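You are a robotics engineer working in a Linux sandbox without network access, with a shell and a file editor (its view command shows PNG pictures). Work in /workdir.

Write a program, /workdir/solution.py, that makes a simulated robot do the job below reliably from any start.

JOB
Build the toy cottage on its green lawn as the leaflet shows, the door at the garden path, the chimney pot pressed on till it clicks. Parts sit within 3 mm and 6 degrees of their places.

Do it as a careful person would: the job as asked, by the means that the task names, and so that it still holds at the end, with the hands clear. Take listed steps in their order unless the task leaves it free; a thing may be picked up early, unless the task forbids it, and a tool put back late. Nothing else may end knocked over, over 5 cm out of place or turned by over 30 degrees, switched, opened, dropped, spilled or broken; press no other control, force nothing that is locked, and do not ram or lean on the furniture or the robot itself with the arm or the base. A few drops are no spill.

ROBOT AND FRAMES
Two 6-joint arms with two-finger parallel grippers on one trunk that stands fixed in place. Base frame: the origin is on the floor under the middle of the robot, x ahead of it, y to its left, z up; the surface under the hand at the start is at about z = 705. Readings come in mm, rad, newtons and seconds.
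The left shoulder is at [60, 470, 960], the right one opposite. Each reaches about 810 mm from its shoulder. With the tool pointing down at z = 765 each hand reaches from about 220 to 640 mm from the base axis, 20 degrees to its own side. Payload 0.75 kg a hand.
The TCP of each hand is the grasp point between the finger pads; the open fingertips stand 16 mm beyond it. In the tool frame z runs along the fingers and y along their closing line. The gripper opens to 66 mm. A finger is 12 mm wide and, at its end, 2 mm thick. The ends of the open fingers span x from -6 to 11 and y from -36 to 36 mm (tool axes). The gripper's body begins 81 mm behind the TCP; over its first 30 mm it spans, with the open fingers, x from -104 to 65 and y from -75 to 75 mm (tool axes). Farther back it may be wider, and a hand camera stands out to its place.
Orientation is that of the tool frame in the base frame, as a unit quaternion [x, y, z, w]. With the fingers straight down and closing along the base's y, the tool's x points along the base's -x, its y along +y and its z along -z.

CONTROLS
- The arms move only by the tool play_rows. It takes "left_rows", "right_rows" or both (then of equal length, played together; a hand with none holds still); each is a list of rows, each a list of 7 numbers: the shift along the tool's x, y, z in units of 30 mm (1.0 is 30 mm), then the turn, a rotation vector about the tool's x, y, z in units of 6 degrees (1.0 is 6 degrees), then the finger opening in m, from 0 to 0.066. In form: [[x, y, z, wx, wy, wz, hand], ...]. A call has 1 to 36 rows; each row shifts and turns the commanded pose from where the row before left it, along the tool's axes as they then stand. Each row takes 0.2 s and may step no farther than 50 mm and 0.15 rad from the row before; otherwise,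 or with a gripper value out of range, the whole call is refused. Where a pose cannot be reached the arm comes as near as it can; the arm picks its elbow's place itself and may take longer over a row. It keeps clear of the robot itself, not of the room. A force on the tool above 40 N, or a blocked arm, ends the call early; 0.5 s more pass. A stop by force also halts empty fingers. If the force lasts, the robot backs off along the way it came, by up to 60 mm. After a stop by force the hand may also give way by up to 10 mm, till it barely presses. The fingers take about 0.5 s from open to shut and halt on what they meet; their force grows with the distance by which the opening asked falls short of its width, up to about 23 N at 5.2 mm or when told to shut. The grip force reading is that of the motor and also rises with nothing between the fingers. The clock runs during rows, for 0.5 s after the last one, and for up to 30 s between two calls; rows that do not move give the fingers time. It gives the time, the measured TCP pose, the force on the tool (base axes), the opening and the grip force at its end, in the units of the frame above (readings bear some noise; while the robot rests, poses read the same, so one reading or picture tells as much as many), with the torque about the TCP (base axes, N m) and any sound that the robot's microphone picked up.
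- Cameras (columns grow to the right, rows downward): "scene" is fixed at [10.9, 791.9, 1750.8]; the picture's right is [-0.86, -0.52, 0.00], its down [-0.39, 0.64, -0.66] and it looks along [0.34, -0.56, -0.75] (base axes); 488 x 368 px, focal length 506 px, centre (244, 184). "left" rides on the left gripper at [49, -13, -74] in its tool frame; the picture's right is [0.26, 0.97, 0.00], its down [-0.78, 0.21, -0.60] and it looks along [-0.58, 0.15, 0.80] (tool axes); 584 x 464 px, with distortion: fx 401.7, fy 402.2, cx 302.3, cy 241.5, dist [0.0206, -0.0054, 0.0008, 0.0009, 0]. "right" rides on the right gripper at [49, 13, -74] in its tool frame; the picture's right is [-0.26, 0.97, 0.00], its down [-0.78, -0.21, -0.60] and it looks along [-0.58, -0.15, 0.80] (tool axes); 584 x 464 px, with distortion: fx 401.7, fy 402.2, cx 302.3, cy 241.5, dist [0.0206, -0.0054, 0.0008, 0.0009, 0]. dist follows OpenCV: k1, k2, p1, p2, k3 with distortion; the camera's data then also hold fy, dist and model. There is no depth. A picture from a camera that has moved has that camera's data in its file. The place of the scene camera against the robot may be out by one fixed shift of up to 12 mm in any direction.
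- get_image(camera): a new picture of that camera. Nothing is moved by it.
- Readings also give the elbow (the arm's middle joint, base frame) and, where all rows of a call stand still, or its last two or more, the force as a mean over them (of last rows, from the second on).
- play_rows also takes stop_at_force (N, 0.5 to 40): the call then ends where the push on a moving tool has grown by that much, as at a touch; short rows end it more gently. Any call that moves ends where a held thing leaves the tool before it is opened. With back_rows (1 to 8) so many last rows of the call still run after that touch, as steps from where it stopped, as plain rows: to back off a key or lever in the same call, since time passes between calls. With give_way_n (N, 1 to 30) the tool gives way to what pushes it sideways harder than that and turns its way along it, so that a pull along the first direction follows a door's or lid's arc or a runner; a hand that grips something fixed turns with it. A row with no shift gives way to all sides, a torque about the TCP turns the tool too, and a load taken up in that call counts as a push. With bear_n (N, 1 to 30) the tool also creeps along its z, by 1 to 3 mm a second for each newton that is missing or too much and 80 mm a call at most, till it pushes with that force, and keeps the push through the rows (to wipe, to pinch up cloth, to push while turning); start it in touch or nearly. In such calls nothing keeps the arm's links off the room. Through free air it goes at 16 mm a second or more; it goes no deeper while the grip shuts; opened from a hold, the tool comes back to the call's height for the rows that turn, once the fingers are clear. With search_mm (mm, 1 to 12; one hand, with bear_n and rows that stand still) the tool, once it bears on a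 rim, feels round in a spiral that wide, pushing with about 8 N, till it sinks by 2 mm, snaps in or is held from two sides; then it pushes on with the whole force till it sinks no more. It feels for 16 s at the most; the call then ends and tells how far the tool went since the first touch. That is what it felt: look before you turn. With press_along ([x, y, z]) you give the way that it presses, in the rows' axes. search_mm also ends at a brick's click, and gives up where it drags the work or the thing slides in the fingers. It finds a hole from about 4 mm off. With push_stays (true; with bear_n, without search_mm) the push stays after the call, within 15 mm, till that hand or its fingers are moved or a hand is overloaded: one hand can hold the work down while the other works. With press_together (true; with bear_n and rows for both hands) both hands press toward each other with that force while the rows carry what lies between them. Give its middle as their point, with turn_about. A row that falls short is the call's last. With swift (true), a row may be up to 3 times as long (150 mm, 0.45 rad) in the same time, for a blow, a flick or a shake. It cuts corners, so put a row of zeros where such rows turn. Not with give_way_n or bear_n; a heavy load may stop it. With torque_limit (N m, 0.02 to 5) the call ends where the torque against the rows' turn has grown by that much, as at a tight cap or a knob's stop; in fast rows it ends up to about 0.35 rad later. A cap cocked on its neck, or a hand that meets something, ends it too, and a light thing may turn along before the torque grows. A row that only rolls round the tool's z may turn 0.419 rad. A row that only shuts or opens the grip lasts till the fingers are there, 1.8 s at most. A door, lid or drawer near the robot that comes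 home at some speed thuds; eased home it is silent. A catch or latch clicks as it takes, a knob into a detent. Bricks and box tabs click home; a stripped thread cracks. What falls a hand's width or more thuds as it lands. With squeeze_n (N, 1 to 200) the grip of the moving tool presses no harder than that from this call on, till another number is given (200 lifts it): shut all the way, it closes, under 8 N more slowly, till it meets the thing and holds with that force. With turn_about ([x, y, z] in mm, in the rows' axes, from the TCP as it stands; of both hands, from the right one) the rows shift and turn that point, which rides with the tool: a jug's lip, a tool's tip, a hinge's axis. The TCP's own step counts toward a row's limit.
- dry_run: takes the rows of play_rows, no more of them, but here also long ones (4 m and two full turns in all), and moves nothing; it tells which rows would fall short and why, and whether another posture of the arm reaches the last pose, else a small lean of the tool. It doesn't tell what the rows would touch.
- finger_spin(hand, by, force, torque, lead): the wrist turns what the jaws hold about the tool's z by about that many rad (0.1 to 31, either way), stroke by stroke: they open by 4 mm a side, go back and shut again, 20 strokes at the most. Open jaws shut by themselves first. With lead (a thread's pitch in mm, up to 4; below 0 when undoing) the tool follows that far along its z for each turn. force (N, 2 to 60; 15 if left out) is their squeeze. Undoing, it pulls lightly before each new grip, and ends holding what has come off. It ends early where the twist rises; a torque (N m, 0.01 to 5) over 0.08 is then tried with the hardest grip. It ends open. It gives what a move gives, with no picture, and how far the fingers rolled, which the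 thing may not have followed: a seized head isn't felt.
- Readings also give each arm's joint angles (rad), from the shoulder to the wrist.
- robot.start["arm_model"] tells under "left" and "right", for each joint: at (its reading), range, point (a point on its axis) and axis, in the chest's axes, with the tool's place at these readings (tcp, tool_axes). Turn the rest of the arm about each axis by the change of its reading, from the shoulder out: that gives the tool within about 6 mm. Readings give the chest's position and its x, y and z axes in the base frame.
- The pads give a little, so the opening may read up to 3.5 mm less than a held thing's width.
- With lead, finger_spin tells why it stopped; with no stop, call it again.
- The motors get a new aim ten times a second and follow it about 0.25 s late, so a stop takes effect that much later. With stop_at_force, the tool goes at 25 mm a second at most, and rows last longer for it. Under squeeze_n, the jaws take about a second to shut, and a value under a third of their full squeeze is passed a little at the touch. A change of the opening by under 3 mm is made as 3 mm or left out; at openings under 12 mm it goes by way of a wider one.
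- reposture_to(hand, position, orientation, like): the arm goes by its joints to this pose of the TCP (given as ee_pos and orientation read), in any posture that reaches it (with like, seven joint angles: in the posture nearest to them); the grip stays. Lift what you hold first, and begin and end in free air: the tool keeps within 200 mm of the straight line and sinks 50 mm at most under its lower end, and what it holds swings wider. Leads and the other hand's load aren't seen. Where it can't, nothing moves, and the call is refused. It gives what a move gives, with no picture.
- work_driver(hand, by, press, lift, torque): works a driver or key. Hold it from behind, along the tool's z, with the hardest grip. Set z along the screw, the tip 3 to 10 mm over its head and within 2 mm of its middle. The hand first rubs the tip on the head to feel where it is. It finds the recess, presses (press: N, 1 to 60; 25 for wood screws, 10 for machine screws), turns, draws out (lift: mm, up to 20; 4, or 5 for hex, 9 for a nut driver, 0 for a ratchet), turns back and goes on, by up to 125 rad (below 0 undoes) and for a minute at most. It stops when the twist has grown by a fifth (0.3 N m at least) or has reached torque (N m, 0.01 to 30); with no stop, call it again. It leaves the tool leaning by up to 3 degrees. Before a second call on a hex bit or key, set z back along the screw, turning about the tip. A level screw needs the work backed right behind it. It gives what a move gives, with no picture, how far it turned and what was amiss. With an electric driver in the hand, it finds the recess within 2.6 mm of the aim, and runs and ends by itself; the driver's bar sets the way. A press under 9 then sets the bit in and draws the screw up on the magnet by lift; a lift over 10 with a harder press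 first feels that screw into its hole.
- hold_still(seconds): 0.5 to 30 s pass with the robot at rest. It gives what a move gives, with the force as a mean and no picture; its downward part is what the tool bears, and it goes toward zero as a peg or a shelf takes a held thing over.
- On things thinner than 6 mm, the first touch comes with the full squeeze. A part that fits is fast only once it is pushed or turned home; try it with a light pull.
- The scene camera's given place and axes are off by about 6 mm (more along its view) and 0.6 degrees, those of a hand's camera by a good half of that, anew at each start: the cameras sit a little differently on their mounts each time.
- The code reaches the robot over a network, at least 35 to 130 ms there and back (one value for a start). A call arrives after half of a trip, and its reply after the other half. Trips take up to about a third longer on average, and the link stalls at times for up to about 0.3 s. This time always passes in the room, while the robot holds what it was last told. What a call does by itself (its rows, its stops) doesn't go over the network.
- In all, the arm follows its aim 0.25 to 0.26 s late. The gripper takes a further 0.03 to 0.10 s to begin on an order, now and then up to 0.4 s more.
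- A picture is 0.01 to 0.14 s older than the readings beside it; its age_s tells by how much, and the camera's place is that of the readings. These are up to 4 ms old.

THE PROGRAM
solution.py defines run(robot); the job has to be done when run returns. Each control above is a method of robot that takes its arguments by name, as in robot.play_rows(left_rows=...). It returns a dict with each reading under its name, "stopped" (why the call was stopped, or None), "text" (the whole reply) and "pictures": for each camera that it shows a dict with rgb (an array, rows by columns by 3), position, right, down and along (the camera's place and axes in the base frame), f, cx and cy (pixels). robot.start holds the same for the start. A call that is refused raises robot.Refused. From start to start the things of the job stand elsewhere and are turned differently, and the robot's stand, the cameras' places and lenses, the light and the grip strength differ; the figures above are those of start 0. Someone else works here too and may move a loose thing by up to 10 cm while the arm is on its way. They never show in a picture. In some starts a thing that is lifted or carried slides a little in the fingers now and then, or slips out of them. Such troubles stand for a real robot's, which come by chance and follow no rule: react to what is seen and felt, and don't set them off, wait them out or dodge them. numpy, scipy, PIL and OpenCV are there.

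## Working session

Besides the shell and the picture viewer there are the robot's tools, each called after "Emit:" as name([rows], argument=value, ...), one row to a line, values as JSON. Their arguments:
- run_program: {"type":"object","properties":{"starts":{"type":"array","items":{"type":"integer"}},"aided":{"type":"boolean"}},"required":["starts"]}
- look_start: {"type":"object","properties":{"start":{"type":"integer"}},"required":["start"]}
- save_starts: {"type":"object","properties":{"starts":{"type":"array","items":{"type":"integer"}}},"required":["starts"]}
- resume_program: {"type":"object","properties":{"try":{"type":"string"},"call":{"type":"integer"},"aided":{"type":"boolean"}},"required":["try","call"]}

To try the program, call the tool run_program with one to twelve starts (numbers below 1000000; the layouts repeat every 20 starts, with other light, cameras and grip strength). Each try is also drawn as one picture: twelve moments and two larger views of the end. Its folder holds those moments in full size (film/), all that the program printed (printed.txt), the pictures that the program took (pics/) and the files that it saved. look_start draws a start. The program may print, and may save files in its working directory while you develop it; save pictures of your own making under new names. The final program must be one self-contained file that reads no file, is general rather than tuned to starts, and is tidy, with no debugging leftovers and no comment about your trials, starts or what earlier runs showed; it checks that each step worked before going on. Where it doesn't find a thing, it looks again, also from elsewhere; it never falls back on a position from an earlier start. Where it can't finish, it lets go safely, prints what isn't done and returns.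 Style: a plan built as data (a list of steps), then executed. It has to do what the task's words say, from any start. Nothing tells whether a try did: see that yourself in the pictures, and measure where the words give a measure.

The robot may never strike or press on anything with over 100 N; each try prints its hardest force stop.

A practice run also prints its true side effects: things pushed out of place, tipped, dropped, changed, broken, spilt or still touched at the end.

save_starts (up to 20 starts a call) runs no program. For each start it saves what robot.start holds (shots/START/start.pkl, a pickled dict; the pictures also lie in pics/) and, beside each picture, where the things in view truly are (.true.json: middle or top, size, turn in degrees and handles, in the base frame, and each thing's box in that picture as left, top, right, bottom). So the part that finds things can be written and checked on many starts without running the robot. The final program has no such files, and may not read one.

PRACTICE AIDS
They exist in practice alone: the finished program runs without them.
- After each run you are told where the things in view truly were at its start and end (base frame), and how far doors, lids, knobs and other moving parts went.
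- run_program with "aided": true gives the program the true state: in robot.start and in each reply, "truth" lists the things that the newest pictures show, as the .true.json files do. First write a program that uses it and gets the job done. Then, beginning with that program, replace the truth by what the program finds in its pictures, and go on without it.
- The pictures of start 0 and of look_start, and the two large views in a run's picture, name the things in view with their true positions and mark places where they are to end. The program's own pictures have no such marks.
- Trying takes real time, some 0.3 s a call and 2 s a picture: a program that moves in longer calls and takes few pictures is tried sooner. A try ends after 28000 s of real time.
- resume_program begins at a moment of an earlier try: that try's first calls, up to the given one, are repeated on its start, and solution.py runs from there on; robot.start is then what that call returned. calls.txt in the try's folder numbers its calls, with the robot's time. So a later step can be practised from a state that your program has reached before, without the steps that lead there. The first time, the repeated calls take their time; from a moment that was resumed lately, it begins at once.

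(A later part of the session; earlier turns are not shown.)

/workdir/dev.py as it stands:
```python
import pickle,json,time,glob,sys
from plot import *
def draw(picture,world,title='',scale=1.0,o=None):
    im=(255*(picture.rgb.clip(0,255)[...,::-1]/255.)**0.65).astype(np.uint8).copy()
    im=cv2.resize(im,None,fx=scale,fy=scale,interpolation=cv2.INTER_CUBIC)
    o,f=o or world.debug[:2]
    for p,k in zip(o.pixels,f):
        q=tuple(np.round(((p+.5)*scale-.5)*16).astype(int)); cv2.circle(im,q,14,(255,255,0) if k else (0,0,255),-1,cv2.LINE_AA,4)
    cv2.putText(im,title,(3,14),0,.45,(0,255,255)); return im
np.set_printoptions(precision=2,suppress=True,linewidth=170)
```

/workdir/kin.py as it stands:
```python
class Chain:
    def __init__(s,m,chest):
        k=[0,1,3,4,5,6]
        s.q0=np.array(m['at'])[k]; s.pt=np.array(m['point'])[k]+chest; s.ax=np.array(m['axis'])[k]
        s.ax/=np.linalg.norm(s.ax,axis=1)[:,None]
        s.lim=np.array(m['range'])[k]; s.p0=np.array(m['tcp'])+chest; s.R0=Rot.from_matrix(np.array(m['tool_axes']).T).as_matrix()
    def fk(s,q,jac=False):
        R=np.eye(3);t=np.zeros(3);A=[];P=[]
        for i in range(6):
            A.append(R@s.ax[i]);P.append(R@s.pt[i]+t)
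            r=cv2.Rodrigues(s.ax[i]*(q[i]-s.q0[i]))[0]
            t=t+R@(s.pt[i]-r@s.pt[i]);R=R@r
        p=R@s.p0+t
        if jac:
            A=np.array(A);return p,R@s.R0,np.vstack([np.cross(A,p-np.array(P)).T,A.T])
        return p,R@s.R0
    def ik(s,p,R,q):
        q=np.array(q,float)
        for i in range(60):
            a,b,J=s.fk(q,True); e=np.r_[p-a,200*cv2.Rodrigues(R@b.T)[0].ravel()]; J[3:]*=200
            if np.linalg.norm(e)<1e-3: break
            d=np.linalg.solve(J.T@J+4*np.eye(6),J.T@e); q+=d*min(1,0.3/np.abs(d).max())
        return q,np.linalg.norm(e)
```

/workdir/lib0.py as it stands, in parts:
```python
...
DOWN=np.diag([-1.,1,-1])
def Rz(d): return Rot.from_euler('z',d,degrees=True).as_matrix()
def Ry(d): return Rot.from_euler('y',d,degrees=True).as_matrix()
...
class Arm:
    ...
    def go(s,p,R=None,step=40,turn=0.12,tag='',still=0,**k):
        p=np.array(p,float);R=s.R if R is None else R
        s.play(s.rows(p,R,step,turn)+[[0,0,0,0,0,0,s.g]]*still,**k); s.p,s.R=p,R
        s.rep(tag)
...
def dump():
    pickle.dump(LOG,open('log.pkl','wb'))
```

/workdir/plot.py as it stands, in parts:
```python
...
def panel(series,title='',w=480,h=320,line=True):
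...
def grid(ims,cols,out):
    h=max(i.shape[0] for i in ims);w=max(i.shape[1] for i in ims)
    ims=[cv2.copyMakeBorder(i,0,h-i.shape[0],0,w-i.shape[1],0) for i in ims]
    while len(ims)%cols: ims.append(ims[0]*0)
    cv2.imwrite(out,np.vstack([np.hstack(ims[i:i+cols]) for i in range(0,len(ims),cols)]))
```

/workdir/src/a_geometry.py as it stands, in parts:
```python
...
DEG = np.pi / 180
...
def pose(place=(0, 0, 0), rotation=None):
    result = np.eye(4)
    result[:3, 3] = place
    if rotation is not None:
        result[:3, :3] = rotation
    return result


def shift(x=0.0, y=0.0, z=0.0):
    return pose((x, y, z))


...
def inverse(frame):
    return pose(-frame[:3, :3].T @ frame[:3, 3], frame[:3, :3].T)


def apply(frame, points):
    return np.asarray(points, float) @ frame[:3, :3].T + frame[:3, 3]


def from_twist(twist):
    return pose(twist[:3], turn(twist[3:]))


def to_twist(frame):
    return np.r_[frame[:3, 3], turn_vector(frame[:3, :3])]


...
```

View /workdir/v/a.png

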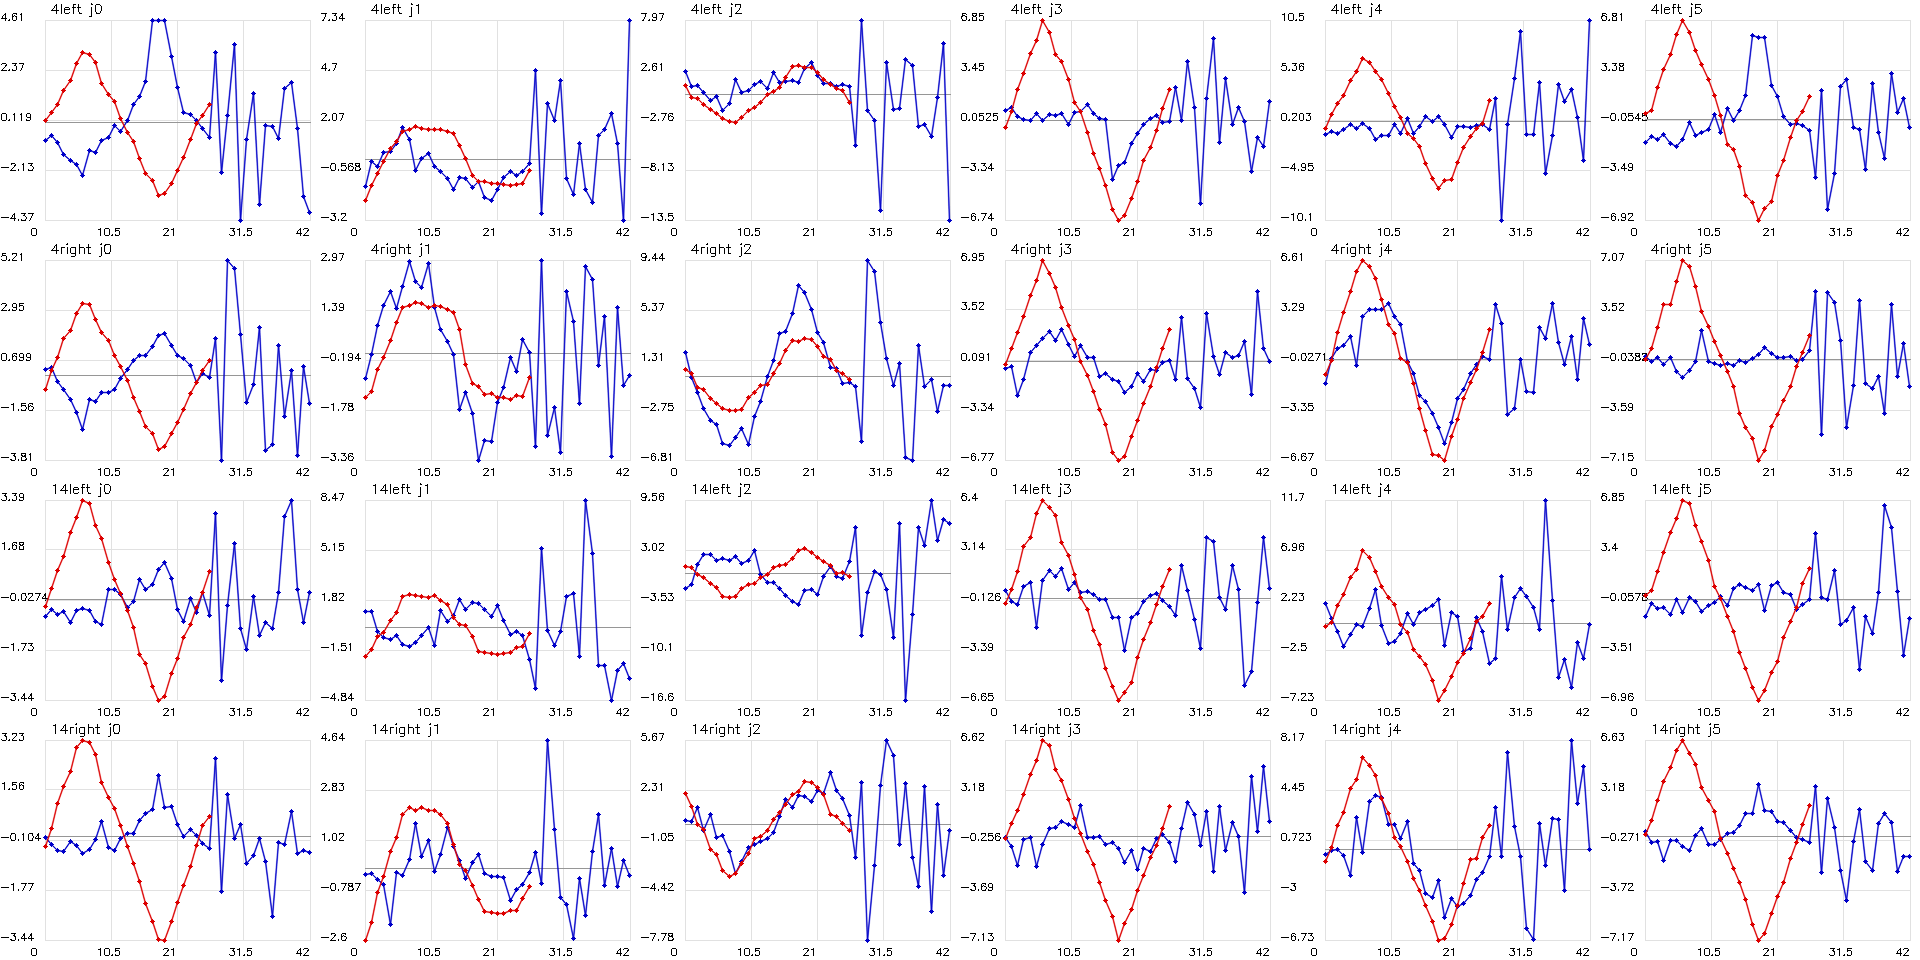

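```bash
cd /workdir; cat > t11.py <<'E'
for f in ('lib0.py','kin.py','src/a_geometry.py','dev.py'): exec(open(f).read())
from scipy.optimize import least_squares
out=pickle.load(open('camtrue.pkl','rb'))
for s in (4,14):
    st,_=pickle.load(open(f'runs/003_start{s}/rec.pkl','rb'))
    for h in ('left','right'):
        c=Chain(st['arm_model'][h],np.array(st['chest position']))
        O=[x for x in out if x[0]==s and x[1]==h]
        Q=[]
        for _,_,k,qc,r1,r2,given,true,m,M,cov in O:
            T=given@inverse(M); Q.append(c.ik(T[:3,3],T[:3,:3],qc)[0])
        qm=np.mean(Q,0)
        def res(x,mode,raw=False):
            r=[]
            for q,o in zip(Q,O):
                dq=x[:6]*.03+(x[18:24]*(q-qm)*.02 if mode>0 else 0)
                p,R=c.fk(q+dq); T=pose(p,R)@M@from_twist(x[6:12]*[2,2,2,.005,.005,.005])
                G=shift(400,0,727)@from_twist(x[12:18]*[1,1,.5,.003,.003,.008]*(1 if mode<2 else 5))@shift(-400,0,-727)
                e=to_twist(inverse(o[7])@G@T)
                if raw: r.append(np.r_[apply(G@T@inverse(M),[0,0,85])-apply(o[7]@inverse(M),[0,0,85]),e[3:]/DEG])
                else: r.append(np.linalg.solve(np.linalg.cholesky(o[10]+np.diag([.2,.2,.2,.001,.001,.001])**2),e))
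            return np.array(r) if raw else np.r_[np.ravel(r),x]
        for mode in (0,1,2):
            r=least_squares(res,np.zeros(24),args=(mode,)); e=res(r.x,mode,True)
            print(s,h,mode,'cost %.0f'%r.cost,'sd',e[:27].std(0),e[27:].std(0),'\n      off',r.x[:6]*30,'mount',r.x[6:12],'base',r.x[12:18],'slope',r.x[18:]*20)
E
python3 t11.py
```

```text
4 left 0 cost 123 sd [0.21 0.21 0.15 0.03 0.1  0.03] [0.56 0.62 0.58 0.13 0.1  0.09] 
      off [ 11.87  13.99  -8.14 -45.8    0.12 -19.49] mount [-0.75  2.78 -3.31 -1.41 -0.11  0.17] base [ 0.45 -0.29 -0.07  1.67 -2.13 -1.04] slope [0. 0. 0. 0. 0. 0.]
4 left 1 cost 97 sd [0.22 0.15 0.1  0.04 0.12 0.04] [0.5  0.56 0.61 0.13 0.11 0.09] 
      off [ 13.88   5.13   0.34 -52.08  -4.   -19.3 ] mount [-0.89  2.43 -2.14 -0.66 -0.44 -0.05] base [ 0.38 -0.35  0.1   1.94 -1.11 -0.6 ] slope [  4.75 -10.4  -25.9  -11.45  -3.15  -1.97]
4 left 2 cost 92 sd [0.24 0.16 0.1  0.04 0.12 0.04] [0.49 0.56 0.61 0.13 0.11 0.09] 
      off [ 10.35   0.35   2.82 -46.56  -3.91 -20.74] mount [-0.84  2.11 -2.02 -0.92 -0.6  -0.17] base [ 0.07 -0.17 -0.45  0.79 -0.44 -0.22] slope [  2.98  -9.58 -25.49 -12.31  -5.37  -1.32]
4 right 0 cost 54 sd [0.24 0.18 0.24 0.07 0.03 0.05] [0.24 0.26 0.39 0.07 0.13 0.06] 
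      off [-12.7    5.7   -8.16  20.67  15.75  -0.7 ] mount [ 3.07  0.53 -0.37  0.94 -0.35 -0.75] base [ 0.14  0.2   0.04 -0.4   0.47 -0.12] slope [0. 0. 0. 0. 0. 0.]
4 right 1 cost 53 sd [0.24 0.18 0.23 0.08 0.03 0.04] [0.25 0.23 0.39 0.07 0.13 0.05] 
      off [-12.74   6.04  -8.23  21.44  15.51   0.14] mount [ 3.11  0.62 -0.42  0.92 -0.39 -0.78] base [ 0.11  0.11  0.05 -0.41  0.36  0.02] slope [ 0.09 -2.3   2.96  2.06 -2.2   0.71]
4 right 2 cost 53 sd [0.24 0.18 0.23 0.08 0.03 0.04] [0.25 0.23 0.39 0.07 0.13 0.05] 
      off [-11.83   4.33  -7.54  21.38  14.63   0.11] mount [ 3.1   0.53 -0.32  0.91 -0.38 -0.77] base [ 0.07 -0.09 -0.22 -0.19  0.15 -0.02] slope [-0.35 -2.44  2.52  1.57 -2.77  0.62]
14 left 0 cost 131 sd [0.36 0.28 0.25 0.09 0.05 0.07] [0.42 0.62 0.38 0.13 0.1  0.1 ] 
      off [-4.56  1.19 -3.9  21.41 -7.11  1.42] mount [ 2.11  0.85 -0.48 -1.16  0.14 -0.24] base [-0.72  1.13 -0.01 -0.27  0.64 -0.3 ] slope [0. 0. 0. 0. 0. 0.]
14 left 1 cost 119 sd [0.33 0.27 0.27 0.09 0.06 0.08] [0.39 0.59 0.33 0.13 0.1  0.11] 
      off [ -2.97  -3.9    5.32  16.84 -11.42   1.8 ] mount [ 2.    0.97 -0.38 -0.86 -0.18 -0.47] base [-0.27  0.39 -0.05 -0.63  1.23 -0.02] slope [ 12.71  -0.85 -18.33  -1.64   1.56   1.74]
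14 left 2 cost 116 sd [0.32 0.27 0.27 0.09 0.06 0.07] [0.39 0.59 0.34 0.13 0.1  0.1 ] 
      off [ -1.81   1.26  -6.1   13.52 -11.08   2.82] mount [ 1.94  1.12 -0.42 -0.8  -0.1  -0.4 ] base [-0.49  0.68 -0.48  0.07  0.63  0.03] slope [  8.04  -4.76 -18.48  -1.78   2.56   1.08]
14 right 0 cost 108 sd [0.31 0.3  0.34 0.1  0.05 0.04] [0.38 0.4  0.51 0.14 0.09 0.08] 
      off [-18.98  -2.72  -1.36  60.23  -0.51 -20.99] mount [ 0.63  0.2   1.57 -1.89  0.25 -0.05] base [-0.59 -0.96 -0.09  1.13  1.56  0.23] slope [0. 0. 0. 0. 0. 0.]
14 right 1 cost 103 sd [0.32 0.29 0.33 0.1  0.05 0.04] [0.37 0.35 0.52 0.15 0.08 0.08] 
      off [-18.38  -5.2    2.55  60.97  -2.   -18.97] mount [ 0.67  0.36  1.7  -1.85  0.21 -0.07] base [-0.25 -0.58 -0.09  1.22  1.45  0.46] slope [ 6.02 -0.47  6.9   1.68 -4.94 -1.07]
14 right 2 cost 99 sd [0.31 0.29 0.3  0.1  0.05 0.04] [0.37 0.34 0.52 0.15 0.08 0.08] 
      off [-16.34   2.22 -10.32  58.42  -1.41 -17.74] mount [ 0.8   0.49  1.56 -1.82  0.07 -0.19] base [-0.41 -0.84 -0.3   0.13  0.63  0.04] slope [-0.07 -5.51  7.28  2.43 -3.36 -1.64]
```

```bash
cd /workdir; cat > ex4.py <<'E'
def run(robot):
    A={h:Arm(robot,h) for h in ('left','right')}
    C={h:Chain(robot.start['arm_model'][h],np.array(robot.start['chest position'])) for h in A}
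    rec=[]
    h='left';a=A[h];c=C[h]
    A['right'].go([350,-300,1000],DOWN)
    a.go([400,80,850],Rz(-45)@Ry(10)@DOWN)
    q0,_=c.ik(a.p,a.R,np.array(a.last[h+'_joint angles'])[[0,1,3,4,5,6]])
    rec.append(('move',q0,a.last))
    for i in range(24): rec.append(('hold',q0,robot.hold_still(seconds=0.5)))
    for i in range(16): a.go(a.p); rec.append(('zero',q0,a.last))
    for dq in (0.03,-0.03,0.0):
        q=q0+dq*np.array([1,1.5,-1,1,1,1]); a.go(*c.fk(q)); rec.append(('move',q,a.last))
        for i in range(10): rec.append(('hold',q,robot.hold_still(seconds=0.5)))
    pickle.dump((robot.start,rec),open('rec.pkl','wb'))
E
cat lib0.py kin.py ex4.py > solution.py
cat > t12.py <<'E'
for f in ('lib0.py','kin.py','src/a_geometry.py','dev.py'): exec(open(f).read())
st,rec=pickle.load(open(glob.glob('runs/005*/rec.pkl')[0],'rb'))
t=[x[2]['clock'] for x in rec]
e=np.array([np.array(x[2]['left_joint angles'])[[0,1,3,4,5,6]]-x[1] for x in rec])*1000
r=np.array([np.array(x[2]['right_joint angles'])[[0,1,3,4,5,6]] for x in rec])*1000
p=np.array([x[2]['left_ee_pos'] for x in rec]);pr=np.array([x[2]['right_ee_pos'] for x in rec])
grid([panel([(t,e[:,j]),(t,r[:,j]-r[0,j])],'j%d'%j,600,280) for j in range(6)]+[panel([(t[:41],p[:41,j]-p[0,j]),(t,pr[:,j]-pr[0,j])],'xyz'[j],600,280) for j in range(3)],3,'v/a.png')
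E
```

```text
(no output)
```

Emit:
run_program(starts=[2], aided=true)

```text
start 2: the program ran to its end; ended at 82 s after 75 calls; force stops 0; side effects: none; picture: runs/005_start2/film.png
truly, at the start (base frame, mm): cottage lawn middle [418.0, 55.0, 716.0], turned -87.0 degrees; grooved corner post middle [306.0, 228.0, 760.0], turned -90.0 degrees; grooved corner post middle [358.0, 228.0, 760.0], turned -90.0 degrees; grooved corner post middle [410.0, 228.0, 760.0], turned -90.0 degrees; grooved corner post middle [462.0, 228.0, 760.0], turned -90.0 degrees; cottage blue window panel middle [411.0, 368.0, 748.0], turned -90.0 degrees; cottage short side panel middle [303.0, 368.0, 748.0], turned -90.0 degrees; cottage short side panel middle [465.0, 368.0, 748.0], turned -90.0 degrees; cottage yellow door panel middle [357.0, 368.0, 748.0], turned -90.0 degrees; cottage roof middle [419.0, -165.0, 752.0], turned -176.0 degrees; chimney pot middle [372.0, -451.0, 714.0], turned 171.0 degrees; wooden play tray middle [384.0, 323.0, 716.0], turned -90.0 degrees; wooden play tray middle [379.0, -239.0, 712.0], turned -87.0 degrees; leaflet middle [649.0, 187.0, 838.0], turned -95.0 degrees; blue stacking ring middle [585.0, -170.0, 714.0], turned -90.0 degrees; green stacking ring middle [665.0, -115.0, 714.0], turned -90.0 degrees
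truly, at the end (base frame, mm): cottage lawn middle [418.0, 55.0, 716.0], turned -87.0 degrees; grooved corner post middle [306.0, 228.0, 760.0], turned -90.0 degrees; grooved corner post middle [358.0, 228.0, 760.0], turned -90.0 degrees; grooved corner post middle [410.0, 228.0, 760.0], turned -90.0 degrees; grooved corner post middle [462.0, 228.0, 760.0], turned -90.0 degrees; cottage blue window panel middle [411.0, 368.0, 748.0], turned -90.0 degrees; cottage short side panel middle [303.0, 368.0, 748.0], turned -90.0 degrees; cottage short side panel middle [465.0, 368.0, 748.0], turned -90.0 degrees; cottage yellow door panel middle [357.0, 368.0, 748.0], turned -90.0 degrees; cottage roof middle [419.0, -165.0, 752.0], turned -176.0 degrees; chimney pot middle [372.0, -451.0, 714.0], turned 171.0 degrees; wooden play tray middle [384.0, 323.0, 716.0], turned -90.0 degrees; leaflet middle [649.0, 187.0, 838.0], turned -95.0 degrees; wooden play tray middle [379.0, -239.0, 712.0], turned -87.0 degrees; blue stacking ring middle [585.0, -170.0, 714.0], turned -90.0 degrees; green stacking ring middle [665.0, -115.0, 714.0], turned -90.0 degrees
```

```bash
cd /workdir; python3 t12.py
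```

```text
(no output)
```

View /workdir/v/a.png

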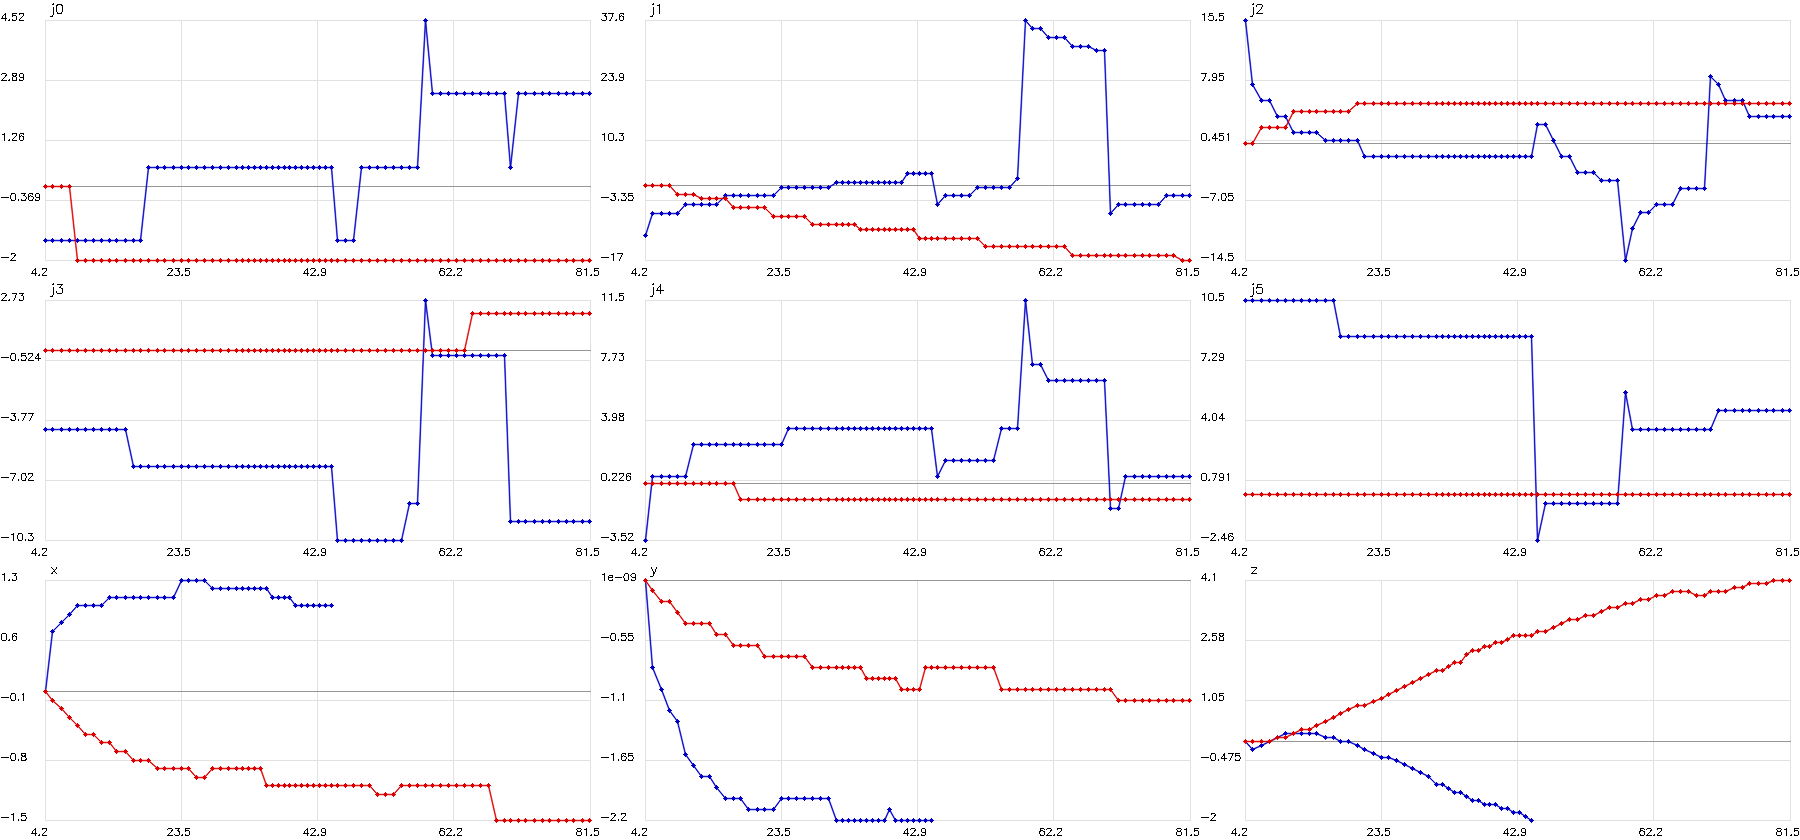

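```bash
cd /workdir; ls; ls runs; wc -l src/*.py; cat src/a_geometry.py
```

```text
camtrue.pkl
dev.py
ex1.py
ex2.py
ex3.py
ex4.py
kin.py
lib0.py
mont.py
pics
plot.py
runs
shapes0.py
shots
solution.py
src
start0
t1.py
t10.py
t11.py
t12.py
t2.py
t3.py
t4.py
t5.py
t6.py
t7.py
t8.py
t9.py
v
002_start1
003_start14
003_start4
004_start8
005_start2
  174 src/a_geometry.py
  102 src/b_colour.py
  197 src/c_world.py
  473 total
"""Builds the toy cottage with two soft arms, steered by their hand cameras.

One filter holds the poses of all parts and the calibration of both arms; each picture is matched,
edge by edge, against solid models of the parts. One hand works while the other one watches.
Lengths are in mm; a pose is a 4 x 4 matrix; a twist is a shift followed by a rotation vector.
"""
import itertools
from collections import namedtuple

import cv2
import numpy as np
from scipy.spatial import ConvexHull
from scipy.spatial.transform import Rotation

UP = np.array([0.0, 0.0, 1.0])
DEG = np.pi / 180


class Trouble(Exception):
    """A step did not work."""


# ---------------------------------------------------------------- poses

def turn(vector):
    return cv2.Rodrigues(np.asarray(vector, float))[0]


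def turn_vector(matrix):
    return Rotation.from_matrix(matrix).as_rotvec()


def pose(place=(0, 0, 0), rotation=None):
    result = np.eye(4)
    result[:3, 3] = place
    if rotation is not None:
        result[:3, :3] = rotation
    return result


def shift(x=0.0, y=0.0, z=0.0):
    return pose((x, y, z))


def spin(x=0.0, y=0.0, z=0.0):
    return pose(rotation=turn((x, y, z)))


def inverse(frame):
    return pose(-frame[:3, :3].T @ frame[:3, 3], frame[:3, :3].T)


def apply(frame, points):
    return np.asarray(points, float) @ frame[:3, :3].T + frame[:3, 3]


def from_twist(twist):
    return pose(twist[:3], turn(twist[3:]))


def to_twist(frame):
    return np.r_[frame[:3, 3], turn_vector(frame[:3, :3])]


def adjoint(frame):
    """Maps a twist in the frame's own axes to one in its parent's."""
    result = np.zeros((6, 6))
    result[:3, :3] = result[3:, 3:] = frame[:3, :3]
    result[:3, 3:] = np.cross(frame[:3, 3], frame[:3, :3].T).T
    return result


def blend(first, second, share):
    step = turn_vector(second[:3, :3] @ first[:3, :3].T)
    return pose(first[:3, 3] + share * (second[:3, 3] - first[:3, 3]), turn(share * step) @ first[:3, :3])


def gap(first, second):
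    """The distance and the angle between two poses."""
    twist = to_twist(inverse(first) @ second)
    return np.linalg.norm(twist[:3]), np.linalg.norm(twist[3:])


def yaw_of(frame):
    return np.arctan2(frame[1, 0], frame[0, 0])


def unit(vector):
    return vector / np.maximum(np.linalg.norm(vector, axis=-1, keepdims=True), 1e-12)


# ---------------------------------------------------------------- shapes

class Solid:
    """A convex piece of one colour. Its outline is matched in pictures if it has a weight."""

    def __init__(self, points, colour, weight=1.0):
        self.points = np.asarray(points, float)
        self.colour, self.weight = colour, weight
        hull = ConvexHull(self.points)
        _, first, face = np.unique(np.round(hull.equations, 4) + 0.0, axis=0, return_index=True,
                                   return_inverse=True)
        self.planes = hull.equations[first]
        self.edges = [(*self.points[np.delete(hull.simplices[i], k)], hull.equations[i, :3], hull.equations[j, :3])
                      for i in range(len(face)) for k, j in enumerate(hull.neighbors[i])
                      if i < j and face[i] != face[j]]


class Shape:
    """Solids that move as one."""

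    def __init__(self, solids):
        self.solids = solids
        self.planes = np.vstack([s.planes for s in solids])
        self.starts = np.cumsum([0] + [len(s.planes) for s in solids[:-1]])
        self.colours = np.array([COLOURS.index(s.colour) for s in solids])
        self.weights = np.array([s.weight for s in solids])
        self.middles = np.array([s.points.mean(0) for s in solids])
        self.edges = np.array([e for s in solids for e in s.edges])
        self.owners = np.repeat(np.arange(len(solids)), [len(s.edges) for s in solids])
        self.points = np.vstack([s.points for s in solids])
        self.middle = (self.points.min(0) + self.points.max(0)) / 2
        self.radius = np.linalg.norm(self.points - self.middle, axis=1).max()

    def cast(self, origin, rays):
        """How far each unit ray goes before it meets the shape, and the colour that it meets."""
        far, colour = np.full(len(rays), np.inf), np.zeros(len(rays), int)
        to_middle = self.middle - origin
        near = np.flatnonzero(to_middle @ to_middle - np.maximum(rays @ to_middle, 0) ** 2 < self.radius ** 2)
        if len(near):
            slope = self.planes[:, :3] @ rays[near].T + 1e-12
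            reach = -(self.planes[:, :3] @ origin + self.planes[:, 3])[:, None] / slope
            enter = np.maximum.reduceat(np.where(slope < 0, reach, -np.inf), self.starts)
            leave = np.minimum.reduceat(np.where(slope > 0, reach, np.inf), self.starts)
            enter[(enter > leave) | (enter < 1)] = np.inf
            far[near], colour[near] = enter.min(0), self.colours[enter.argmin(0)]
        return far, colour

    def outline(self, eye, angle):
        """Points on the solids' outlines, about that angle apart as seen from the eye.

        Gives the points, the outward normals of their planes of sight, their colours and weights.
        """
        first, last, one, other = self.edges.transpose(1, 0, 2)
        sight = first - eye
        keep = ((sight * one).sum(1) * (sight * other).sum(1) < 0) & (self.weights[self.owners] > 0)
        first, last, owners = first[keep], last[keep], self.owners[keep]
        normals = unit(np.cross(first - eye, last - first))
        normals *= -np.sign(((self.middles[owners] - eye) * normals).sum(1))[:, None]
        span = np.linalg.norm(unit(first - eye) - unit(last - eye), axis=1) / angle
        counts = np.maximum(np.round(span), 1).astype(int)
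        edge = np.repeat(np.arange(len(counts)), counts)
        share = (np.arange(len(edge)) - np.repeat(np.cumsum(counts) - counts, counts) + 0.5) / counts[edge]
        points = first[edge] + share[:, None] * (last - first)[edge]
        weights = self.weights[owners] * np.minimum(span / counts, 1)
        return points, normals[edge], self.colours[owners][edge], weights[edge]


def box(xs, ys, zs):
    return np.array(list(itertools.product(xs, ys, zs)), float)


def disc(radius, heights, x=0.0, y=0.0, sides=24):
    angles = np.arange(sides) * 2 * np.pi / sides
    radius = radius * 2 / (1 + np.cos(np.pi / sides))
    return np.array([(x + radius * np.cos(a), y + radius * np.sin(a), z) for a in angles for z in heights])


def rounded(half_x, half_y, radius, heights):
    return np.vstack([disc(radius, heights, x * (half_x - radius), y * (half_y - radius), 20)
                      for x, y in CORNERS])


CORNERS = ((1, 1), (-1, 1), (-1, -1), (1, -1))
```

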